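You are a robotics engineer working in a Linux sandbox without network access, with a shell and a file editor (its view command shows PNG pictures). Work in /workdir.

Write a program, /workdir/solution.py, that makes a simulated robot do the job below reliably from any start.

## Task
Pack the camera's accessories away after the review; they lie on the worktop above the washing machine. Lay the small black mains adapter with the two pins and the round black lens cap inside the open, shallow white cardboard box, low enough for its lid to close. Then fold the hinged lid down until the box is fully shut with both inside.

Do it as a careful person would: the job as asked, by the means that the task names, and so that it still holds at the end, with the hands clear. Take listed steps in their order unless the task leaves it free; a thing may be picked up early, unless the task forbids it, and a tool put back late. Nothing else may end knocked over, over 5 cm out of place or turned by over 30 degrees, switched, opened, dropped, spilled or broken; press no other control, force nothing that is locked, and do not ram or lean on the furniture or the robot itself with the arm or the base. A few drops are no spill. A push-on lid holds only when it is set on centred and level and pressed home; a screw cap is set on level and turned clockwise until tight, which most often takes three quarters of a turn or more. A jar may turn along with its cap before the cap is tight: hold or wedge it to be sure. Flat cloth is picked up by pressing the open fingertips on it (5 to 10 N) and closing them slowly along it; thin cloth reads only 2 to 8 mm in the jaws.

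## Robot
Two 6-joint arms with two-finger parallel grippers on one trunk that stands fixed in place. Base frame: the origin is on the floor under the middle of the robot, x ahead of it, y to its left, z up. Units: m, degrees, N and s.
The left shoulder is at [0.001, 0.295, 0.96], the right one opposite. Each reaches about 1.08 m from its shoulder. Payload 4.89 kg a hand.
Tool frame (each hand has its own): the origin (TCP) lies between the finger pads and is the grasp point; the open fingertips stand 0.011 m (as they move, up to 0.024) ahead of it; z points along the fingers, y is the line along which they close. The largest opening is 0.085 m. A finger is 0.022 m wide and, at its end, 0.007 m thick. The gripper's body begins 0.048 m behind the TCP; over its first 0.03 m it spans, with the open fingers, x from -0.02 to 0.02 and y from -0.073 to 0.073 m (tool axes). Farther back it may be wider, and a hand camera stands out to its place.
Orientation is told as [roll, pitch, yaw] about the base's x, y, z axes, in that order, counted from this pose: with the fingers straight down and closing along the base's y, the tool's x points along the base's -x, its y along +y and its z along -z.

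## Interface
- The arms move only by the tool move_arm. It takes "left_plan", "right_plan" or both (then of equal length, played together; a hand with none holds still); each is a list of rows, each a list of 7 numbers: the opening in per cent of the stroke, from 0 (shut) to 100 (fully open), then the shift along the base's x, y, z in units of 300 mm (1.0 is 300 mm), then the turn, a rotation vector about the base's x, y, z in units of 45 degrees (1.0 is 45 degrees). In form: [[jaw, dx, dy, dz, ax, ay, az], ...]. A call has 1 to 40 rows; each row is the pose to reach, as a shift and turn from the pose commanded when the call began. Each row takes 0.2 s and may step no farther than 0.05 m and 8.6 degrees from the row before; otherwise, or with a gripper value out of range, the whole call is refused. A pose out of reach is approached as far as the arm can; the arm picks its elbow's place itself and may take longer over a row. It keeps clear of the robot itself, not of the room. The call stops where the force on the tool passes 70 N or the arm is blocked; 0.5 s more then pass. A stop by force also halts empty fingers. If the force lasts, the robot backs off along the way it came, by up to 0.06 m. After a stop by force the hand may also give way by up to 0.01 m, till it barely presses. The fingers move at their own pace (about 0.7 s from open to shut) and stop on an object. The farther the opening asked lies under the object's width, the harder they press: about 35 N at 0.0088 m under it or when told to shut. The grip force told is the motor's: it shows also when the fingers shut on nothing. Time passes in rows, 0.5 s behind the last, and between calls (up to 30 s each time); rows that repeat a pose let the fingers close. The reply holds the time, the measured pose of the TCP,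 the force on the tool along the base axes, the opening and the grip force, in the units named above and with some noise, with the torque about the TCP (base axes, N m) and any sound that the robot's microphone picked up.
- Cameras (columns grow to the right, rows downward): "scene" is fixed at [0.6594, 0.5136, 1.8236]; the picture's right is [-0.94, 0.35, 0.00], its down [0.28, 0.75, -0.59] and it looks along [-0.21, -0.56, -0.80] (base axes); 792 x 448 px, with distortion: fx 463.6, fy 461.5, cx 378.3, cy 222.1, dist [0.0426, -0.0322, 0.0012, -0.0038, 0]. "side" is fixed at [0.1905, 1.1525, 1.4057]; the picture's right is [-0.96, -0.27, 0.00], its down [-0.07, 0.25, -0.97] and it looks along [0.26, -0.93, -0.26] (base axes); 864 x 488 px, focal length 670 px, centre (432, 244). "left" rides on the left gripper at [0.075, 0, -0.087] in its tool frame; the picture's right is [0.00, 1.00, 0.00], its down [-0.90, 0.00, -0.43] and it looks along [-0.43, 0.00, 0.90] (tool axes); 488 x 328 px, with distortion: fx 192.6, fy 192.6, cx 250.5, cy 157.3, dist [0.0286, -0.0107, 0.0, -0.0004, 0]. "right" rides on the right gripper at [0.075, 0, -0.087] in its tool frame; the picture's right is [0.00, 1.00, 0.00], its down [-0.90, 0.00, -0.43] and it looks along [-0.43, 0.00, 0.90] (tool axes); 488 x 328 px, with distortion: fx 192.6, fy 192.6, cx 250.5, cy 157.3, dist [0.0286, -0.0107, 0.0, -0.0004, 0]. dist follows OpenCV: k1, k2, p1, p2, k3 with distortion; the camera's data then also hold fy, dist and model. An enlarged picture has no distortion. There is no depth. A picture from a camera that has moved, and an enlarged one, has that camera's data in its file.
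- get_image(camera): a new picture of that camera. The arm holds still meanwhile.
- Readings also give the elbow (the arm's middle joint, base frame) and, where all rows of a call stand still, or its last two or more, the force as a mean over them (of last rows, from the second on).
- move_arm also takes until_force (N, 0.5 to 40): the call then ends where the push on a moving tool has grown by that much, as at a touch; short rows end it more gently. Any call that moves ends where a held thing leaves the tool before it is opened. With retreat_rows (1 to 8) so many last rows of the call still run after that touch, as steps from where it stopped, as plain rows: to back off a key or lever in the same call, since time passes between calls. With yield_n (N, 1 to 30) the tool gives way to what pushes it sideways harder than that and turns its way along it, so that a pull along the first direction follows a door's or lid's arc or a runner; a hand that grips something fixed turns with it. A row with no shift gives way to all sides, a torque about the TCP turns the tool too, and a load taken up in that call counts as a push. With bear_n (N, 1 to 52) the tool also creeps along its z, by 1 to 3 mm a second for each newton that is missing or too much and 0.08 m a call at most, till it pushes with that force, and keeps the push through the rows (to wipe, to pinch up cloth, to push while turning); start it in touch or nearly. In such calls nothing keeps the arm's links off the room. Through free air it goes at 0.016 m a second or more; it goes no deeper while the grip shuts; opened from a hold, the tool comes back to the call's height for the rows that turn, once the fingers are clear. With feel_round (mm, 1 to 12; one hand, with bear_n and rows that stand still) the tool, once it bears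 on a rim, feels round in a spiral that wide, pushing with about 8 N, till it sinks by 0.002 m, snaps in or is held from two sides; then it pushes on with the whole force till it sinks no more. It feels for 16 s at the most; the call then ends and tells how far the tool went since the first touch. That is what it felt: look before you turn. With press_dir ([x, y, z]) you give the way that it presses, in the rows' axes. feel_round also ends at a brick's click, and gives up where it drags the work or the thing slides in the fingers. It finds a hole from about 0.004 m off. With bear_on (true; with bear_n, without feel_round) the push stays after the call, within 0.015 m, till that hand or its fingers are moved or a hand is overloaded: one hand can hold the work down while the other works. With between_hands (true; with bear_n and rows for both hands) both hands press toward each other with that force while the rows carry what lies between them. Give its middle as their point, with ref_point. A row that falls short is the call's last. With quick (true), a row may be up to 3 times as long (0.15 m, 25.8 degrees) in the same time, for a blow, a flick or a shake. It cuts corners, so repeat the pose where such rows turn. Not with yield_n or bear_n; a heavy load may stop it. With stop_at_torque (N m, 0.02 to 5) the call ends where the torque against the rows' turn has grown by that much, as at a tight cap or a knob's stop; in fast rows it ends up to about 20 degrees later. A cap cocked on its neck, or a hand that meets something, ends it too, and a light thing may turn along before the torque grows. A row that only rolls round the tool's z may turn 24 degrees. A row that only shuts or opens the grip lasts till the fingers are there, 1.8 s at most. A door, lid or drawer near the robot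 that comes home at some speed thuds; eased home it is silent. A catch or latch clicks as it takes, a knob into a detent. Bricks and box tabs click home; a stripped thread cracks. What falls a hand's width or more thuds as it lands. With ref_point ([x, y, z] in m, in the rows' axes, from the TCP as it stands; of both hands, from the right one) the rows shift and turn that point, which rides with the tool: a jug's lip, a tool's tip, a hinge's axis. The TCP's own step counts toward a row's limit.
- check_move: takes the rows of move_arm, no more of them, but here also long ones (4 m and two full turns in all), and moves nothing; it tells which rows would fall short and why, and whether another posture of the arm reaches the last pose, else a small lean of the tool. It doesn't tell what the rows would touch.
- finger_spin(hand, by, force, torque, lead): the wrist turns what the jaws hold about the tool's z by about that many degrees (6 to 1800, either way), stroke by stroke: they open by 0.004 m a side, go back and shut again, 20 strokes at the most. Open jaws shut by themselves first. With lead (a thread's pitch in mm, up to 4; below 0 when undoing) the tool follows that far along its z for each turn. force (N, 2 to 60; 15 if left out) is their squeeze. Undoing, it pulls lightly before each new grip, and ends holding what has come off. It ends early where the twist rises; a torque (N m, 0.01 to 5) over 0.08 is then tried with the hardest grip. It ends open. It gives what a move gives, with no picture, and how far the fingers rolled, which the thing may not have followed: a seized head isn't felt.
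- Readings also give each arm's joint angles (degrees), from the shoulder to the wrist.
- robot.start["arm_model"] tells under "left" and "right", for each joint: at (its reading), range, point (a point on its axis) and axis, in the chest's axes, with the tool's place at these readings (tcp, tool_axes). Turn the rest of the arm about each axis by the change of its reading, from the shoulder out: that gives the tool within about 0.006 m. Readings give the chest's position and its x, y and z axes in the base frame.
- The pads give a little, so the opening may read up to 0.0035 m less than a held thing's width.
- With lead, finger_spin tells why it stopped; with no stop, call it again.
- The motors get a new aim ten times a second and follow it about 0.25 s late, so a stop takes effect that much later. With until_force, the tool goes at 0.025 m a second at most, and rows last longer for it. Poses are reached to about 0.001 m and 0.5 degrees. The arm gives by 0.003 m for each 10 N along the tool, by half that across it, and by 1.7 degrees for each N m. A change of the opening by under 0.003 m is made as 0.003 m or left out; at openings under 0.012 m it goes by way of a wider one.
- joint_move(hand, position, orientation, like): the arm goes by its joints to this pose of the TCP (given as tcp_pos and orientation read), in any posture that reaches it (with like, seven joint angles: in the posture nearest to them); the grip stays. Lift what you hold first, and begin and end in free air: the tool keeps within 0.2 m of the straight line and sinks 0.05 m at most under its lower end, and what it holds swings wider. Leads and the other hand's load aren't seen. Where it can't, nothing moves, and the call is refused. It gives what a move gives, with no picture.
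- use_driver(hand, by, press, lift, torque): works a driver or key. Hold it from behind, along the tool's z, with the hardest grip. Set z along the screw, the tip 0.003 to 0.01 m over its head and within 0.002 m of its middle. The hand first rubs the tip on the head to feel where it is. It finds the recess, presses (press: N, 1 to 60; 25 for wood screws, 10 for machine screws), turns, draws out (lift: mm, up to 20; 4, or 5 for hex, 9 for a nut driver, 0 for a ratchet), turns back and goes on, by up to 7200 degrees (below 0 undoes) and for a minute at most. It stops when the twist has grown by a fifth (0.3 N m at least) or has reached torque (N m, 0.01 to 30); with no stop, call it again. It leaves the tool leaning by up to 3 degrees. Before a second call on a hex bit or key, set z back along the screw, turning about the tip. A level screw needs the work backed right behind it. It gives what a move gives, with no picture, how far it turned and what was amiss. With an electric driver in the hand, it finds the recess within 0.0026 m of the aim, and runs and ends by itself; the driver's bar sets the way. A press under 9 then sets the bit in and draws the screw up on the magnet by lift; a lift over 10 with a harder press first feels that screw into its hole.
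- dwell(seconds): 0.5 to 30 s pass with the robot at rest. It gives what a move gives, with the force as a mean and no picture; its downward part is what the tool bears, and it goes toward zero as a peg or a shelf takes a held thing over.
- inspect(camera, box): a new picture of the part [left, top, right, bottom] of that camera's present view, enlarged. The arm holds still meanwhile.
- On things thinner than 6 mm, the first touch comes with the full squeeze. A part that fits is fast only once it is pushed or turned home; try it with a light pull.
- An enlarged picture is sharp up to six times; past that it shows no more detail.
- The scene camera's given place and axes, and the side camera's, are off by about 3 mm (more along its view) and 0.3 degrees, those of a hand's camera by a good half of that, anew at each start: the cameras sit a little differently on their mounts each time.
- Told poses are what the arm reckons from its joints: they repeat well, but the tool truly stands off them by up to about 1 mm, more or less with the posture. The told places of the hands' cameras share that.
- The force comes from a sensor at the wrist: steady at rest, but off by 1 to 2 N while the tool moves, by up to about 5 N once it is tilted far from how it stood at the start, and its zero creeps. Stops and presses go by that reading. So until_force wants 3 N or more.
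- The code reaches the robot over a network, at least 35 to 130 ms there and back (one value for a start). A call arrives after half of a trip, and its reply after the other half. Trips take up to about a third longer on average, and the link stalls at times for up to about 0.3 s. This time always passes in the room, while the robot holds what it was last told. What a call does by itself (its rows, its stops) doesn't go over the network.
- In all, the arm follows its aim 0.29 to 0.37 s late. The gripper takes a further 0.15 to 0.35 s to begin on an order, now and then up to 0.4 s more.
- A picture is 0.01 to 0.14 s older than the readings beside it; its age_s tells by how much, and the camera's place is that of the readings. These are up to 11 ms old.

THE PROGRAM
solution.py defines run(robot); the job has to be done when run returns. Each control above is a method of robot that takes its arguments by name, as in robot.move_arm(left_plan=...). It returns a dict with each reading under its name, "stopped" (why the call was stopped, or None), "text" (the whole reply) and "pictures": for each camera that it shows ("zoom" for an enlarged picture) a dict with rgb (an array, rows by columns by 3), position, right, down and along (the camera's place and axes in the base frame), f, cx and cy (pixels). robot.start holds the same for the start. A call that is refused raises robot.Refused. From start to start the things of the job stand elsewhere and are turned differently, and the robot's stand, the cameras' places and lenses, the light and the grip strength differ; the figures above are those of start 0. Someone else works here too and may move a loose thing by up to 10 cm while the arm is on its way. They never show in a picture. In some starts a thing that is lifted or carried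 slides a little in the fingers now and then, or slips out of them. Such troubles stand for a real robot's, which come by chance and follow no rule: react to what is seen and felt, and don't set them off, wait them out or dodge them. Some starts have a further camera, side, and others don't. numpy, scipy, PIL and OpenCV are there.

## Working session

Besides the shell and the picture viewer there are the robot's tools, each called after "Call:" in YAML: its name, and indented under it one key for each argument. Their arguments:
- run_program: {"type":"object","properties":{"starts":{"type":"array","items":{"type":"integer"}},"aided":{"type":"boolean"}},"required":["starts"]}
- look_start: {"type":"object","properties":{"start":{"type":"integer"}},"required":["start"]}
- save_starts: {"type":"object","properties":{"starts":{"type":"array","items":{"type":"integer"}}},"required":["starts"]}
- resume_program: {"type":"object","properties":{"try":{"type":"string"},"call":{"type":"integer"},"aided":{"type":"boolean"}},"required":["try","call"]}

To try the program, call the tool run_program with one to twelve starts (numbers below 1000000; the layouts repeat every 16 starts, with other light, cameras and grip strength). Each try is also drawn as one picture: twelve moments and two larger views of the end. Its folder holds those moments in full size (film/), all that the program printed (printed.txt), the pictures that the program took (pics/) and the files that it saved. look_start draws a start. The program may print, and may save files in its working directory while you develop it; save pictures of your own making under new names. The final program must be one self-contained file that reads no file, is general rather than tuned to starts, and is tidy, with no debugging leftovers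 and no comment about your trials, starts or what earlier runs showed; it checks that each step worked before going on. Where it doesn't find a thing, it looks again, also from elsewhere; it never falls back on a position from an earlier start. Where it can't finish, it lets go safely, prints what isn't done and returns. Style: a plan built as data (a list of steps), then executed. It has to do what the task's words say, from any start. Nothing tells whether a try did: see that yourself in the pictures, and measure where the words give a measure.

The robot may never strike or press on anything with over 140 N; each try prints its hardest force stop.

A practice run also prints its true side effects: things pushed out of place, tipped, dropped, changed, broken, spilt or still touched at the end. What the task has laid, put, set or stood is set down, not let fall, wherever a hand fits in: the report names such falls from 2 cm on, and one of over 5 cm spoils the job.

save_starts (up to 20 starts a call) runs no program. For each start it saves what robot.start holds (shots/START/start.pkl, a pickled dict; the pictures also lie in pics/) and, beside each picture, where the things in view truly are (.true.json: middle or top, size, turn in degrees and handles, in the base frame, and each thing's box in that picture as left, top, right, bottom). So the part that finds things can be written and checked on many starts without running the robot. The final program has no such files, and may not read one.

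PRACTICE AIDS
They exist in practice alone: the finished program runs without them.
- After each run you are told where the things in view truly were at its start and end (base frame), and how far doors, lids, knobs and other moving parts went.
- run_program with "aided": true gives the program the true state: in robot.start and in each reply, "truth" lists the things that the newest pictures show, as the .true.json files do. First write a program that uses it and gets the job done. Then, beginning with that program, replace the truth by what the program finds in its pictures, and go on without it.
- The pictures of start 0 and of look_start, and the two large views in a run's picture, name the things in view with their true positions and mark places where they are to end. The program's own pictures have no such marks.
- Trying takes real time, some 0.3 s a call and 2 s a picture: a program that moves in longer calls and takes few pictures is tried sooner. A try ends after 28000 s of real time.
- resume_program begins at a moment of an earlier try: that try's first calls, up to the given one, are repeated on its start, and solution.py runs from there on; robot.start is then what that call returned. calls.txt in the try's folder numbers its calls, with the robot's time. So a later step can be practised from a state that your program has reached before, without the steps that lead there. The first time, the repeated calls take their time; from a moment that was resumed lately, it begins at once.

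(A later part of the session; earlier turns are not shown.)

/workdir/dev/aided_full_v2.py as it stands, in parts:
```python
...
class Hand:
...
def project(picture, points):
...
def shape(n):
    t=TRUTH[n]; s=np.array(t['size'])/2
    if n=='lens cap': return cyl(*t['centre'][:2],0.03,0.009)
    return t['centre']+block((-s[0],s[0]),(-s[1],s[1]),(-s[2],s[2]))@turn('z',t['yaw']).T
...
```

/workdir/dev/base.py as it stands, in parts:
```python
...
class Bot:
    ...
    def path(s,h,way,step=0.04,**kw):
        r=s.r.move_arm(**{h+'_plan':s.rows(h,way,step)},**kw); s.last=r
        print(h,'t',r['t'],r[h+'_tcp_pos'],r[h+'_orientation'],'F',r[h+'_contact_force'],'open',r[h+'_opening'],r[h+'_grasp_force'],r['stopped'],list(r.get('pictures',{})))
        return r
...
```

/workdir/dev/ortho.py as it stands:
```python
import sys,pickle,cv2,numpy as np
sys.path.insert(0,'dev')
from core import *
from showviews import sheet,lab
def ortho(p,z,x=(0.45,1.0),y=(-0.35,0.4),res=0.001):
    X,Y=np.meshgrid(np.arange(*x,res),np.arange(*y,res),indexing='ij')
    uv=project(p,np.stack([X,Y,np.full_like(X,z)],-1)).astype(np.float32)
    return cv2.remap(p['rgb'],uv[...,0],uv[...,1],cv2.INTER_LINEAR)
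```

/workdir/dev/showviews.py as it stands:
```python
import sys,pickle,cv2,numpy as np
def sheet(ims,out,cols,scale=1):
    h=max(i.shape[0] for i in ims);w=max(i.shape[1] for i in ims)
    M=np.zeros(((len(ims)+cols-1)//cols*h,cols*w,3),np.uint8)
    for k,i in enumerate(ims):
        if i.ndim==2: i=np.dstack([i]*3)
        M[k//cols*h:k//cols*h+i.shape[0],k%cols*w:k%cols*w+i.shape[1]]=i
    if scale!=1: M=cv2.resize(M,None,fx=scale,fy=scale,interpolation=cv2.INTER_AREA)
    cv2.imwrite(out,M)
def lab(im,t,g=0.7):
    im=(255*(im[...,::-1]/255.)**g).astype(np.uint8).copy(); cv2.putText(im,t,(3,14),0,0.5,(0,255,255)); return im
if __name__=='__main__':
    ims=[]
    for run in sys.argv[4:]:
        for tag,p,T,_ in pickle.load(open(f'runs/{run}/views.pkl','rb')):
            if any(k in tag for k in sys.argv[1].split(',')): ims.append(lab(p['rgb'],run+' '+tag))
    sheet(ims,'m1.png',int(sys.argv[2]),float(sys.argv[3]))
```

Call:
run_program:
  starts: [1,2,4,7,8,9,21]
  aided: true

```text
start 1: the program crashed; ended at 40 s after 28 calls; force stops 0; side effects: mains adapter is still touched; picture: runs/011_start1/film.png
truly, at the start (base frame, m): mains adapter middle [0.76, 0.367, 0.912], turned -38.0 degrees; camera box inside top [0.65, -0.11, 0.903], turned -90.0 degrees; lens cap middle [0.77, 0.26, 0.905], turned -90.0 degrees; camera box lid middle [0.75, -0.11, 1.026], turned to 98.0 degrees (shut 0.0, open 150.0); tumbler middle [0.67, 0.325, 0.946], turned -90.0 degrees; latte mug middle [0.621, 0.093, 0.964], turned 166.0 degrees; tea mug middle [0.691, 0.148, 0.954], turned 167.0 degrees; left heat dial middle [0.862, 0.054, 1.192], turned to 0.0 degrees (shut 0.0, open 300.0)
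truly, at the end (base frame, m): mains adapter middle [0.754, 0.356, 1.043], turned -36.0 degrees; camera box inside top [0.65, -0.11, 0.903], turned -90.0 degrees; lens cap middle [0.77, 0.26, 0.905], turned -90.0 degrees; camera box lid middle [0.75, -0.11, 1.026], turned to 98.0 degrees (shut 0.0, open 150.0); tumbler middle [0.67, 0.325, 0.946], turned -90.0 degrees; tea mug middle [0.691, 0.148, 0.954], turned 167.0 degrees; cereal bowl middle [0.99, 0.345, 0.934], turned -90.0 degrees; drink bottle middle [0.95, 0.178, 1.018], turned -70.0 degrees; bottle cap middle [0.95, 0.178, 1.122], turned -70.0 degrees; latte mug middle [0.621, 0.093, 0.964], turned 166.0 degrees; soap drawer middle [0.592, 0.254, 0.791], slid to 0.0 (shut 0.0, open 0.19); left heat dial middle [0.862, 0.054, 1.192], turned to 0.0 degrees (shut 0.0, open 300.0); left fryer drawer middle [0.878, 0.009, 0.992], slid to 0.0 (shut 0.0, open 0.2); right heat dial middle [0.851, -0.162, 1.192], turned to 0.0 degrees (shut 0.0, open 300.0); tap spout middle [0.997, 0.68, 1.172], turned to 0.0 degrees (shut 0.0, open 60.0); fryer timer dial middle [0.856, -0.054, 1.192], turned to 0.0 degrees (shut 0.0, open 300.0)
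truly, parts that move: camera box lid turns from 0 (shut) to 150 (open) degrees: 98 at the start, 98 to 98 on the way, 98 at the end; left heat dial turns from 0 (shut) to 300 (open) degrees: 0 at the start, 0 to 0 on the way, 0 at the end; right heat dial turns from 0 (shut) to 300 (open) degrees: 0 at the start, 0 to 0 on the way, 0 at the end; fryer timer dial turns from 0 (shut) to 300 (open) degrees: 0 at the start, 0 to 0 on the way, 0 at the end; left fryer drawer slides from 0 (shut) to 200 (open) mm: 0 at the start, 0 to 0 on the way, 0 at the end; soap drawer slides from 0 (shut) to 190 (open) mm: 0 at the start, 0 to 0 on the way, 0 at the end; tap spout turns from 0 (shut) to 60 (open) degrees: 0 at the start, 0 to 0 on the way, 0 at the end; hot button slides from 0 (shut) to 2 (open) mm: -0 at the start, -0 to -0 on the way, -0 at the end
mains adapter clear 0.019 yaw -38 lean -40
  held 0.036
  up [-0.002  0.002 -0.017] 0
Traceback (most recent call last):
  File "solution.py", line 234, in run
    pack(robot,left,name,off,slot)
    ~~~~^^^^^^^^^^^^^^^^^^^^^^^^^^
  File "solution.py", line 206, in pack
    if not st: st=left.follow([((left.position+tgt)/2,attitude((yaw+yaw2)/2,lean)),(tgt,A2)],step=0.025)
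                  ~~~~~~~~~~~^^^^^^^^^^^^^^^^^^^^^^^^^^^^^^^^^^^^^^^^^^^^^^^^^^^^^^^^^^^^^^^^^^^^^^^^^^^
  File "solution.py", line 101, in follow
    stopped = self.play(rows, **options)
  File "solution.py", line 83, in play
    reply = self.robot.move_arm(**{self.side + "_plan": plan}, **options)
Refused: row 1 steps farther than a row can; nothing moved

start 2: the program ran to its end; ended at 126 s after 65 calls; force stops 0; side effects: none; picture: runs/011_start2/film.png
truly, at the start (base frame, m): mains adapter middle [0.523, 0.208, 0.912], turned -67.0 degrees; camera box inside top [0.6, -0.16, 0.903], turned -90.0 degrees; lens cap middle [0.72, 0.21, 0.905], turned -90.0 degrees; camera box lid middle [0.7, -0.16, 1.026], turned to 98.0 degrees (shut 0.0, open 150.0); latte mug middle [0.571, 0.043, 0.964], turned 166.0 degrees; tea mug middle [0.641, 0.098, 0.954], turned 167.0 degrees; right heat dial middle [0.801, -0.212, 1.192], turned to 0.0 degrees (shut 0.0, open 300.0); tumbler middle [0.62, 0.275, 0.946], turned -90.0 degrees; left heat dial middle [0.812, 0.004, 1.192], turned to 0.0 degrees (shut 0.0, open 300.0); fryer timer dial middle [0.806, -0.104, 1.192], turned to 0.0 degrees (shut 0.0, open 300.0); camera box middle [0.6, -0.16, 0.918], turned -90.0 degrees; guide leaflet middle [0.6, -0.105, 0.904], its own corners [[0.548, -0.073, 0.904], [0.552, -0.143, 0.904], [0.652, -0.137, 0.904], [0.648, -0.067, 0.904]], 100% lying open; right fryer drawer middle [0.818, -0.221, 0.996], slid to 0.0 (shut 0.0, open 0.2); soap drawer middle [0.542, 0.204, 0.791], slid to 0.0 (shut 0.0, open 0.19)
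truly, at the end (base frame, m): mains adapter middle [0.58, -0.192, 0.916], turned 58.0 degrees; camera box inside top [0.6, -0.16, 0.903], turned -90.0 degrees; lens cap middle [0.59, -0.115, 0.909], turned -100.0 degrees; camera box lid middle [0.6, -0.16, 0.939], turned to -0.0 degrees (shut 0.0, open 150.0); right heat dial middle [0.801, -0.212, 1.192], turned to 0.0 degrees (shut 0.0, open 300.0); fryer timer dial middle [0.806, -0.104, 1.192], turned to 0.0 degrees (shut 0.0, open 300.0); left heat dial middle [0.812, 0.004, 1.192], turned to 0.0 degrees (shut 0.0, open 300.0); camera box middle [0.6, -0.16, 0.918], turned -90.0 degrees; guide leaflet middle [0.6, -0.108, 0.904], its own corners [[0.548, -0.076, 0.904], [0.552, -0.145, 0.904], [0.652, -0.14, 0.904], [0.648, -0.07, 0.904]], 100% lying open; right fryer drawer middle [0.818, -0.221, 0.996], slid to 0.0 (shut 0.0, open 0.2); latte mug middle [0.571, 0.043, 0.964], turned 166.0 degrees; left fryer drawer middle [0.828, -0.041, 0.992], slid to 0.0 (shut 0.0, open 0.2); crumpled wrapper middle [0.942, -0.228, 1.251], its own corners [[0.882, -0.149, 1.237], [0.868, -0.29, 1.239], [0.997, -0.314, 1.236], [1.013, -0.166, 1.234]], 77% lying open; air fryer middle [0.923, -0.11, 1.069], turned -93.0 degrees; crumpled baking paper middle [0.951, -0.069, 1.248], its own corners [[0.886, -0.022, 1.24], [0.906, -0.138, 1.243], [1.017, -0.114, 1.235], [1.0, -0.006, 1.24]], 83% lying open; tumbler middle [0.62, 0.275, 0.946], turned -90.0 degrees
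truly, parts that move: camera box lid turns from 0 (shut) to 150 (open) degrees: 98 at the start, -0 to 98 on the way, -0 at the end; right heat dial turns from 0 (shut) to 300 (open) degrees: 0 at the start, 0 to 0 on the way, 0 at the end; left heat dial turns from 0 (shut) to 300 (open) degrees: 0 at the start, 0 to 0 on the way, 0 at the end; fryer timer dial turns from 0 (shut) to 300 (open) degrees: 0 at the start, 0 to 0 on the way, 0 at the end; right fryer drawer slides from 0 (shut) to 200 (open) mm: 0 at the start, 0 to 0 on the way, 0 at the end; soap drawer slides from 0 (shut) to 190 (open) mm: 0 at the start, 0 to 0 on the way, 0 at the end; left fryer drawer slides from 0 (shut) to 200 (open) mm: 0 at the start, 0 to 0 on the way, 0 at the end; tap spout turns from 0 (shut) to 60 (open) degrees: 0 at the start, 0 to 0 on the way, 0 at the end
mains adapter clear 0.018 yaw -67 lean -20
  held 0.0359
  up [ 0.001 -0.002 -0.017] 0
  over [ 0.001  0.001 -0.02 ] 1 0.0359
  set 0.0083 True
lens cap clear 0.028 yaw 10 lean 0
  held 0.0584
  up [ 0.     0.    -0.016] 1
  over [ 0.    -0.001 -0.016] 0 0.0584
  set 0.0043 True

start 4: the program ran to its end; ended at 127 s after 66 calls; force stops 0; side effects: none; picture: runs/011_start4/film.png
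truly, at the start (base frame, m): mains adapter middle [0.524, 0.186, 0.912], turned 88.0 degrees; camera box inside top [0.6, -0.21, 0.903], turned -90.0 degrees; lens cap middle [0.72, 0.16, 0.905], turned -90.0 degrees; camera box lid middle [0.7, -0.21, 1.026], turned to 98.0 degrees (shut 0.0, open 150.0); right heat dial middle [0.801, -0.262, 1.192], turned to 0.0 degrees (shut 0.0, open 300.0); fryer timer dial middle [0.806, -0.154, 1.192], turned to 0.0 degrees (shut 0.0, open 300.0); camera box middle [0.6, -0.21, 0.918], turned -90.0 degrees; guide leaflet middle [0.6, -0.155, 0.904], its own corners [[0.548, -0.123, 0.904], [0.552, -0.193, 0.904], [0.652, -0.187, 0.904], [0.648, -0.117, 0.904]], 100% lying open; latte mug middle [0.571, -0.007, 0.964], turned 166.0 degrees; right fryer drawer middle [0.818, -0.271, 0.996], slid to 0.0 (shut 0.0, open 0.2); left heat dial middle [0.812, -0.046, 1.192], turned to 0.0 degrees (shut 0.0, open 300.0)
truly, at the end (base frame, m): mains adapter middle [0.587, -0.248, 0.916], turned -60.0 degrees; camera box inside top [0.601, -0.213, 0.903], turned -90.0 degrees; lens cap middle [0.589, -0.165, 0.909], turned -100.0 degrees; camera box lid middle [0.601, -0.213, 0.939], turned to -0.0 degrees (shut 0.0, open 150.0); right heat dial middle [0.801, -0.262, 1.192], turned to 0.0 degrees (shut 0.0, open 300.0); fryer timer dial middle [0.806, -0.154, 1.192], turned to 0.0 degrees (shut 0.0, open 300.0); left heat dial middle [0.812, -0.046, 1.192], turned to 0.0 degrees (shut 0.0, open 300.0); camera box middle [0.601, -0.213, 0.918], turned -90.0 degrees; guide leaflet middle [0.602, -0.16, 0.904], its own corners [[0.549, -0.128, 0.904], [0.554, -0.198, 0.904], [0.654, -0.191, 0.904], [0.649, -0.121, 0.904]],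 100% lying open; right fryer drawer middle [0.818, -0.271, 0.996], slid to -0.0 (shut 0.0, open 0.2); latte mug middle [0.571, -0.007, 0.964], turned 166.0 degrees; left fryer drawer middle [0.828, -0.091, 0.992], slid to 0.0 (shut 0.0, open 0.2); crumpled wrapper middle [0.942, -0.278, 1.251], its own corners [[0.882, -0.199, 1.237], [0.868, -0.34, 1.239], [0.997, -0.364, 1.236], [1.013, -0.216, 1.234]], 77% lying open; air fryer middle [0.923, -0.16, 1.069], turned -93.0 degrees; crumpled baking paper middle [0.951, -0.119, 1.248], its own corners [[0.886, -0.072, 1.24], [0.906, -0.188, 1.243], [1.017, -0.164, 1.235], [1.0, -0.056, 1.24]], 83% lying open; tumbler middle [0.62, 0.225, 0.946], turned -90.0 degrees
truly, parts that move: camera box lid turns from 0 (shut) to 150 (open) degrees: 98 at the start, -0 to 98 on the way, -0 at the end; right heat dial turns from 0 (shut) to 300 (open) degrees: 0 at the start, 0 to 0 on the way, 0 at the end; fryer timer dial turns from 0 (shut) to 300 (open) degrees: 0 at the start, 0 to 0 on the way, 0 at the end; right fryer drawer slides from 0 (shut) to 200 (open) mm: 0 at the start, 0 to 0 on the way, -0 at the end; left heat dial turns from 0 (shut) to 300 (open) degrees: 0 at the start, 0 to 0 on the way, 0 at the end; left fryer drawer slides from 0 (shut) to 200 (open) mm: 0 at the start, 0 to 0 on the way, 0 at the end; tap spout turns from 0 (shut) to 60 (open) degrees: 0 at the start, 0 to 0 on the way, 0 at the end; cold tap turns from 0 (shut) to 85 (open) degrees: 0 at the start, 0 to 0 on the way, 0 at the end
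mains adapter clear 0.018 yaw 88 lean 10
  held 0.036
  up [ 0.001  0.012 -0.016] 0
  over [ 0.007 -0.01  -0.016] 0 0.036
  set 0.0043 True
lens cap clear 0.028 yaw 10 lean 0
  held 0.0583
  up [-0.     0.    -0.016] 0
  over [-0.001  0.    -0.016] 0 0.0583
  set 0.0042 True

start 7: the program ran to its end; ended at 106 s after 60 calls; force stops 0; side effects: mains adapter on the floor; camera/cap was dropped, not set down; mains adapter was dropped, not set down; lens cap was let fall 13 cm into its place; picture: runs/011_start7/film.png
truly, at the start (base frame, m): mains adapter middle [0.569, 0.117, 0.912], turned -103.0 degrees; camera box inside top [0.65, -0.21, 0.903], turned -90.0 degrees; lens cap middle [0.77, 0.16, 0.905], turned -90.0 degrees; camera box lid middle [0.75, -0.211, 1.026], turned to 98.0 degrees (shut 0.0, open 150.0); latte mug middle [0.621, -0.007, 0.964], turned 166.0 degrees
truly, at the end (base frame, m): mains adapter middle [0.4, 0.034, 0.031], turned -158.0 degrees; camera box inside top [0.65, -0.21, 0.903], turned -90.0 degrees; lens cap middle [0.654, -0.131, 0.926], turned -101.0 degrees; camera box lid middle [0.651, -0.21, 0.949], turned to 6.6 degrees (shut 0.0, open 150.0); right heat dial middle [0.85, -0.262, 1.192], turned to 0.0 degrees (shut 0.0, open 300.0); fryer timer dial middle [0.856, -0.154, 1.192], turned to 0.0 degrees (shut 0.0, open 300.0); left heat dial middle [0.862, -0.046, 1.192], turned to 0.0 degrees (shut 0.0, open 300.0); camera box middle [0.65, -0.21, 0.918], turned -90.0 degrees; guide leaflet middle [0.65, -0.156, 0.904], its own corners [[0.598, -0.124, 0.904], [0.602, -0.194, 0.904], [0.702, -0.189, 0.904], [0.698, -0.119, 0.904]], 100% lying open; right fryer drawer middle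 [0.868, -0.271, 0.996], slid to 0.0 (shut 0.0, open 0.2); latte mug middle [0.621, -0.007, 0.964], turned 166.0 degrees; left fryer drawer middle [0.878, -0.091, 0.992], slid to 0.0 (shut 0.0, open 0.2); crumpled wrapper middle [0.992, -0.278, 1.251], its own corners [[0.932, -0.2, 1.237], [0.918, -0.34, 1.239], [1.047, -0.364, 1.236], [1.063, -0.217, 1.234]], 77% lying open; air fryer middle [0.973, -0.16, 1.069], turned -93.0 degrees; crumpled baking paper middle [1.001, -0.12, 1.248], its own corners [[0.936, -0.072, 1.24], [0.956, -0.188, 1.243], [1.066, -0.164, 1.235], [1.05, -0.056, 1.24]], 83% lying open; tea mug middle [0.691, 0.048, 0.954], turned 167.0 degrees
truly, parts that move: camera box lid turns from 0 (shut) to 150 (open) degrees: 98 at the start, 6.6 to 98 on the way, 6.6 at the end; fryer timer dial turns from 0 (shut) to 300 (open) degrees: 0 at the start, 0 to 0 on the way, 0 at the end; right heat dial turns from 0 (shut) to 300 (open) degrees: 0 at the start, 0 to 0 on the way, 0 at the end; left heat dial turns from 0 (shut) to 300 (open) degrees: 0 at the start, 0 to 0 on the way, 0 at the end; right fryer drawer slides from 0 (shut) to 200 (open) mm: 0 at the start, 0 to 0 on the way, 0 at the end; left fryer drawer slides from 0 (shut) to 200 (open) mm: 0 at the start, 0 to 0 on the way, 0 at the end; soap drawer slides from 0 (shut) to 190 (open) mm: 0 at the start, 0 to 0 on the way, 0 at the end; tap spout turns from 0 (shut) to 60 (open) degrees: 0 at the start, 0 to 0 on the way, 0 at the end
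mains adapter clear 0.027 yaw -103 lean 0
  held 0.0361
  up [-0.245  0.046 -1.03 ] 8
  LOST [0.5707 0.1262 1.0748] 0.0
  now [0.4, 0.034, 0.031] 90
lens cap clear 0.028 yaw 10 lean 0
  held 0.0583
  up [-0.001 -0.001 -0.015] 1
  LOST [ 0.6419 -0.1597  1.0743] 0.0
  now [0.654, -0.13, 0.927] 40

start 8: the program ran to its end; ended at 100 s after 60 calls; force stops 0; side effects: camera/cap was dropped, not set down; mains adapter was let fall 4 cm into its place; lens cap was let fall 14 cm into its place; picture: runs/011_start8/film.png
truly, at the start (base frame, m): mains adapter middle [0.536, 0.249, 0.912], turned -56.0 degrees; camera box inside top [0.6, -0.11, 0.903], turned -90.0 degrees; lens cap middle [0.72, 0.26, 0.905], turned -90.0 degrees; camera box lid middle [0.7, -0.111, 1.026], turned to 98.0 degrees (shut 0.0, open 150.0); camera box middle [0.6, -0.11, 0.918], turned -90.0 degrees; right heat dial middle [0.8, -0.162, 1.192], turned to 0.0 degrees (shut 0.0, open 300.0); guide leaflet middle [0.6, -0.055, 0.904], its own corners [[0.548, -0.023, 0.904], [0.552, -0.093, 0.904], [0.652, -0.087, 0.904], [0.648, -0.018, 0.904]], 100% lying open; fryer timer dial middle [0.806, -0.054, 1.192], turned to 0.0 degrees (shut 0.0, open 300.0); latte mug middle [0.571, 0.093, 0.964], turned 166.0 degrees; left heat dial middle [0.812, 0.054, 1.192], turned to 0.0 degrees (shut 0.0, open 300.0); right fryer drawer middle [0.818, -0.171, 0.996], slid to 0.0 (shut 0.0, open 0.2); tea mug middle [0.641, 0.148, 0.954], turned 167.0 degrees
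truly, at the end (base frame, m): mains adapter middle [0.528, 0.253, 0.912], turned -61.0 degrees; camera box inside top [0.6, -0.11, 0.903], turned -90.0 degrees; lens cap middle [0.595, -0.062, 0.909], turned -99.0 degrees; camera box lid middle [0.6, -0.11, 0.939], turned to -0.0 degrees (shut 0.0, open 150.0); right heat dial middle [0.8, -0.162, 1.192], turned to 0.0 degrees (shut 0.0, open 300.0); fryer timer dial middle [0.806, -0.054, 1.192], turned to 0.0 degrees (shut 0.0, open 300.0); left heat dial middle [0.812, 0.054, 1.192], turned to 0.0 degrees (shut 0.0, open 300.0); camera box middle [0.6, -0.11, 0.918], turned -90.0 degrees; guide leaflet middle [0.6, -0.055, 0.904], its own corners [[0.548, -0.023, 0.904], [0.552, -0.093, 0.904], [0.652, -0.088, 0.904], [0.648, -0.018, 0.904]], 100% lying open; right fryer drawer middle [0.818, -0.171, 0.996], slid to 0.0 (shut 0.0, open 0.2); latte mug middle [0.571, 0.093, 0.964], turned 166.0 degrees; left fryer drawer middle [0.828, 0.009, 0.992], slid to 0.0 (shut 0.0, open 0.2); crumpled wrapper middle [0.942, -0.178, 1.251], its own corners [[0.882, -0.1, 1.237], [0.868, -0.24, 1.239], [0.997, -0.264, 1.236], [1.013, -0.117, 1.234]], 77% lying open; air fryer middle [0.923, -0.06, 1.069], turned -93.0 degrees; crumpled baking paper middle [0.951, -0.02, 1.248], its own corners [[0.886, 0.028, 1.24], [0.906, -0.088, 1.243], [1.017, -0.064, 1.235], [1.0, 0.044, 1.24]], 83% lying open; tumbler middle [0.62, 0.325, 0.946], turned -90.0 degrees
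truly, parts that move: camera box lid turns from 0 (shut) to 150 (open) degrees: 98 at the start, -0 to 98 on the way, -0 at the end; right heat dial turns from 0 (shut) to 300 (open) degrees: 0 at the start, 0 to 0 on the way, 0 at the end; fryer timer dial turns from 0 (shut) to 300 (open) degrees: 0 at the start, 0 to 0 on the way, 0 at the end; left heat dial turns from 0 (shut) to 300 (open) degrees: 0 at the start, 0 to 0 on the way, 0 at the end; right fryer drawer slides from 0 (shut) to 200 (open) mm: 0 at the start, 0 to 0 on the way, 0 at the end; left fryer drawer slides from 0 (shut) to 200 (open) mm: 0 at the start, 0 to 0 on the way, 0 at the end; soap drawer slides from 0 (shut) to 190 (open) mm: 0 at the start, 0 to 0 on the way, 0 at the end; tap spout turns from 0 (shut) to 60 (open) degrees: 0 at the start, 0 to 0 on the way, 0 at the end
mains adapter clear 0.016 yaw -64 lean -20
  held 0.0364
  up [-0.006  0.002 -0.108] 0
  LOST [0.5343 0.2507 1.0203] 0.0
  now [0.528, 0.253, 0.912] 0
lens cap clear 0.028 yaw 10 lean 0
  held 0.0584
  up [ 0.001  0.    -0.016] 0
  LOST [ 0.5902 -0.0651  1.0746] 0.0052
  now [0.595, -0.062, 0.909] 0

start 9: the program ran to its end; ended at 127 s after 65 calls; force stops 0; side effects: none; picture: runs/011_start9/film.png
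truly, at the start (base frame, m): mains adapter middle [0.56, 0.18, 0.912], turned -90.0 degrees; camera box inside top [0.6, -0.16, 0.903], turned -90.0 degrees; lens cap middle [0.72, 0.21, 0.905], turned -90.0 degrees; camera box lid middle [0.7, -0.16, 1.026], turned to 98.0 degrees (shut 0.0, open 150.0); tumbler middle [0.62, 0.275, 0.946], turned -90.0 degrees; latte mug middle [0.571, 0.043, 0.964], turned 166.0 degrees; tea mug middle [0.641, 0.098, 0.954], turned 167.0 degrees; left heat dial middle [0.812, 0.004, 1.192], turned to 0.0 degrees (shut 0.0, open 300.0); bottle cap middle [0.9, 0.128, 1.122], turned -70.0 degrees; soap drawer middle [0.542, 0.204, 0.791], slid to 0.0 (shut 0.0, open 0.19); fryer timer dial middle [0.806, -0.104, 1.192], turned to 0.0 degrees (shut 0.0, open 300.0)
truly, at the end (base frame, m): mains adapter middle [0.588, -0.185, 0.916], turned 0.0 degrees; camera box inside top [0.6, -0.16, 0.903], turned -90.0 degrees; lens cap middle [0.59, -0.115, 0.909], turned -100.0 degrees; camera box lid middle [0.6, -0.16, 0.939], turned to -0.0 degrees (shut 0.0, open 150.0); right heat dial middle [0.801, -0.212, 1.192], turned to 0.0 degrees (shut 0.0, open 300.0); fryer timer dial middle [0.806, -0.104, 1.192], turned to 0.0 degrees (shut 0.0, open 300.0); left heat dial middle [0.812, 0.004, 1.192], turned to 0.0 degrees (shut 0.0, open 300.0); camera box middle [0.6, -0.16, 0.918], turned -90.0 degrees; guide leaflet middle [0.6, -0.105, 0.904], its own corners [[0.548, -0.073, 0.904], [0.552, -0.143, 0.904], [0.652, -0.137, 0.904], [0.648, -0.067, 0.904]], 100% lying open; right fryer drawer middle [0.818, -0.221, 0.996], slid to 0.0 (shut 0.0, open 0.2); latte mug middle [0.571, 0.043, 0.964], turned 166.0 degrees; left fryer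 drawer middle [0.828, -0.041, 0.992], slid to 0.0 (shut 0.0, open 0.2); crumpled wrapper middle [0.942, -0.228, 1.251], its own corners [[0.882, -0.149, 1.237], [0.868, -0.29, 1.239], [0.997, -0.314, 1.236], [1.013, -0.166, 1.234]], 77% lying open; air fryer middle [0.923, -0.11, 1.069], turned -93.0 degrees; crumpled baking paper middle [0.951, -0.069, 1.248], its own corners [[0.886, -0.022, 1.24], [0.906, -0.138, 1.243], [1.017, -0.114, 1.235], [1.0, -0.006, 1.24]], 83% lying open; tumbler middle [0.62, 0.275, 0.946], turned -90.0 degrees
truly, parts that move: camera box lid turns from 0 (shut) to 150 (open) degrees: 98 at the start, -0 to 98 on the way, -0 at the end; left heat dial turns from 0 (shut) to 300 (open) degrees: 0 at the start, 0 to 0 on the way, 0 at the end; soap drawer slides from 0 (shut) to 190 (open) mm: 0 at the start, 0 to 0 on the way, 0 at the end; fryer timer dial turns from 0 (shut) to 300 (open) degrees: 0 at the start, 0 to 0 on the way, 0 at the end; right heat dial turns from 0 (shut) to 300 (open) degrees: 0 at the start, 0 to 0 on the way, 0 at the end; right fryer drawer slides from 0 (shut) to 200 (open) mm: 0 at the start, 0 to 0 on the way, 0 at the end; left fryer drawer slides from 0 (shut) to 200 (open) mm: 0 at the start, 0 to 0 on the way, 0 at the end; tap spout turns from 0 (shut) to 60 (open) degrees: 0 at the start, 0 to 0 on the way, 0 at the end
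mains adapter clear 0.016 yaw -90 lean 0
  held 0.036
  up [-0.    -0.009 -0.014] 0
  over [ 0.009 -0.    -0.014] 0 0.036
  set 0.0042 True
lens cap clear 0.028 yaw 10 lean 0
  held 0.0584
  up [-0.001  0.    -0.016] 0
  over [-0.     0.    -0.016] 0 0.0584
  set 0.0040 True

start 21: the program ran to its end; ended at 130 s after 65 calls; force stops 0; side effects: none; picture: runs/011_start21/film.png
truly, at the start (base frame, m): mains adapter middle [0.579, 0.138, 0.912], turned 172.0 degrees; camera box inside top [0.6, -0.21, 0.903], turned -90.0 degrees; lens cap middle [0.72, 0.16, 0.905], turned -90.0 degrees; camera box lid middle [0.7, -0.21, 1.026], turned to 98.0 degrees (shut 0.0, open 150.0); right heat dial middle [0.801, -0.262, 1.192], turned to 0.0 degrees (shut 0.0, open 300.0); fryer timer dial middle [0.806, -0.154, 1.192], turned to 0.0 degrees (shut 0.0, open 300.0); camera box middle [0.6, -0.21, 0.918], turned -90.0 degrees; latte mug middle [0.571, -0.007, 0.964], turned 166.0 degrees; guide leaflet middle [0.6, -0.155, 0.904], its own corners [[0.548, -0.123, 0.904], [0.552, -0.193, 0.904], [0.652, -0.187, 0.904], [0.648, -0.117, 0.904]], 100% lying open; tea mug middle [0.641, 0.048, 0.954], turned 167.0 degrees; left heat dial middle [0.812, -0.046, 1.192], turned to 0.0 degrees (shut 0.0, open 300.0); right fryer drawer middle [0.818, -0.271, 0.996], slid to 0.0 (shut 0.0, open 0.2); tumbler middle [0.62, 0.225, 0.946], turned -90.0 degrees
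truly, at the end (base frame, m): mains adapter middle [0.583, -0.235, 0.916], turned -180.0 degrees; camera box inside top [0.6, -0.21, 0.903], turned -90.0 degrees; lens cap middle [0.591, -0.165, 0.909], turned -100.0 degrees; camera box lid middle [0.6, -0.21, 0.939], turned to -0.0 degrees (shut 0.0, open 150.0); right heat dial middle [0.801, -0.262, 1.192], turned to 0.0 degrees (shut 0.0, open 300.0); fryer timer dial middle [0.806, -0.154, 1.192], turned to 0.0 degrees (shut 0.0, open 300.0); left heat dial middle [0.812, -0.046, 1.192], turned to 0.0 degrees (shut 0.0, open 300.0); camera box middle [0.6, -0.21, 0.918], turned -90.0 degrees; guide leaflet middle [0.6, -0.155, 0.904], its own corners [[0.548, -0.123, 0.904], [0.552, -0.193, 0.904], [0.652, -0.187, 0.904], [0.648, -0.117, 0.904]], 100% lying open; right fryer drawer middle [0.818, -0.271, 0.996], slid to 0.0 (shut 0.0, open 0.2); latte mug middle [0.571, -0.007, 0.964], turned 166.0 degrees; left fryer drawer middle [0.828, -0.091, 0.992], slid to 0.0 (shut 0.0, open 0.2); crumpled wrapper middle [0.942, -0.278, 1.251], its own corners [[0.882, -0.199, 1.237], [0.868, -0.34, 1.239], [0.997, -0.364, 1.236], [1.013, -0.216, 1.234]], 77% lying open; air fryer middle [0.923, -0.16, 1.069], turned -93.0 degrees; crumpled baking paper middle [0.951, -0.119, 1.248], its own corners [[0.886, -0.072, 1.24], [0.906, -0.188, 1.243], [1.017, -0.164, 1.235], [1.0, -0.056, 1.24]], 83% lying open; tumbler middle [0.62, 0.225, 0.946], turned -90.0 degrees
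truly, parts that move: camera box lid turns from 0 (shut) to 150 (open) degrees: 98 at the start, -0 to 98 on the way, -0 at the end; right heat dial turns from 0 (shut) to 300 (open) degrees: 0 at the start, 0 to 0 on the way, 0 at the end; fryer timer dial turns from 0 (shut) to 300 (open) degrees: 0 at the start, 0 to 0 on the way, 0 at the end; left heat dial turns from 0 (shut) to 300 (open) degrees: 0 at the start, 0 to 0 on the way, 0 at the end; right fryer drawer slides from 0 (shut) to 200 (open) mm: 0 at the start, 0 to 0 on the way, 0 at the end; left fryer drawer slides from 0 (shut) to 200 (open) mm: 0 at the start, 0 to 0 on the way, 0 at the end; tap spout turns from 0 (shut) to 60 (open) degrees: 0 at the start, 0 to 0 on the way, 0 at the end; cold tap turns from 0 (shut) to 85 (open) degrees: 0 at the start, 0 to 0 on the way, 0 at the end
mains adapter clear 0.016 yaw 0 lean 40
  held 0.0359
  up [ 0.003 -0.    -0.015] 0
  over [ 0.003  0.    -0.016] 1 0.0359
  set 0.0037 True
lens cap clear 0.028 yaw 10 lean 0
  held 0.0585
  up [ 0.    -0.001 -0.016] 0
  over [-0.    -0.001 -0.016] 0 0.0585
  set 0.0040 True
```

```bash
cd /workdir
python3 - <<'E'
import sys,pickle,cv2,numpy as np
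sys.path.insert(0,'dev')
from ortho import *
V=pickle.load(open('runs/011_start9/views.pkl','rb'))
T=V[-1][2]
for n in T:
    if any(k in n for k in('fryer','bottle','bowl','dial')) and 'program' not in n: print({k:v for k,v in T[n].items() if k in('name','centre','size','yaw','handles','foot_top_z')})
V=pickle.load(open('runs/010_start6/views.pkl','rb'))
off=np.array([0.05,0.1,0])
def grid(o,a0,b0,res,flip=False):
    for k in range(0,o.shape[0],int(0.02/res)):
        cv2.line(o,(0,k),(o.shape[1],k),(0,120,0),1); cv2.putText(o,'%.2f'%(a0+(-k if flip else k)*res),(0,k+10),0,0.35,(0,255,255))
    for k in range(0,o.shape[1],int(0.02/res)):
        cv2.line(o,(k,0),(k,o.shape[0]),(0,120,0),1); cv2.putText(o,'%.2f'%(b0+k*res),(k+1,22),0,0.35,(0,255,255))
    return o
ims=[]
res=0.0005
for i,y in((4,0.0),(4,-0.085)):
    X,Z=np.meshgrid(np.arange(0.62,0.88,res),np.arange(1.22,0.88,-res))
    uv=project(V[i][1],np.stack([X,np.full_like(X,y),Z],-1)+off).astype(np.float32)
    ims.append(grid(lab(cv2.remap(V[i][1]['rgb'],uv[...,0],uv[...,1],cv2.INTER_CUBIC),'',0.5),1.22,0.62,res,True))
Y,Z=np.meshgrid(np.arange(-0.16,0.1,res),np.arange(1.22,0.88,-res))
for x in (0.735,0.78):
    uv=project(V[5][1],np.stack([np.full_like(Y,x),Y,Z],-1)+off).astype(np.float32)
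    ims.append(grid(lab(cv2.remap(V[5][1]['rgb'],uv[...,0],uv[...,1],cv2.INTER_CUBIC),'',0.5),1.22,-0.16,res,True))
sheet(ims,'m1.png',4)
E
```

```text
{'name': 'left heat dial', 'centre': [0.812, 0.004, 1.192], 'handles': [[0.81, 0.004, 1.193]]}
{'name': 'bottle cap', 'centre': [0.9, 0.128, 1.122], 'size': [0.044, 0.044, 0.034], 'yaw': -70.0, 'foot_top_z': [1.105, 1.139]}
{'name': 'fryer timer dial', 'centre': [0.806, -0.104, 1.192], 'handles': [[0.804, -0.104, 1.193]]}
{'name': 'right heat dial', 'centre': [0.801, -0.212, 1.192], 'handles': [[0.799, -0.212, 1.193]]}
{'name': 'right fryer drawer', 'centre': [0.818, -0.221, 0.996], 'handles': [[0.718, -0.212, 1.01]]}
{'name': 'left fryer drawer', 'centre': [0.828, -0.041, 0.992], 'handles': [[0.729, -0.015, 1.01]]}
{'name': 'drink bottle', 'centre': [0.9, 0.128, 1.018], 'size': [0.07, 0.07, 0.236], 'yaw': -70.0, 'foot_top_z': [0.9, 1.136]}
{'name': 'air fryer', 'centre': [0.923, -0.11, 1.069], 'size': [0.364, 0.294, 0.338], 'yaw': -93.0, 'foot_top_z': [0.9, 1.238]}
{'name': 'cereal bowl', 'centre': [0.94, 0.295, 0.934], 'size': [0.15, 0.148, 0.068], 'yaw': -90.0, 'foot_top_z': [0.9, 0.968]}
```

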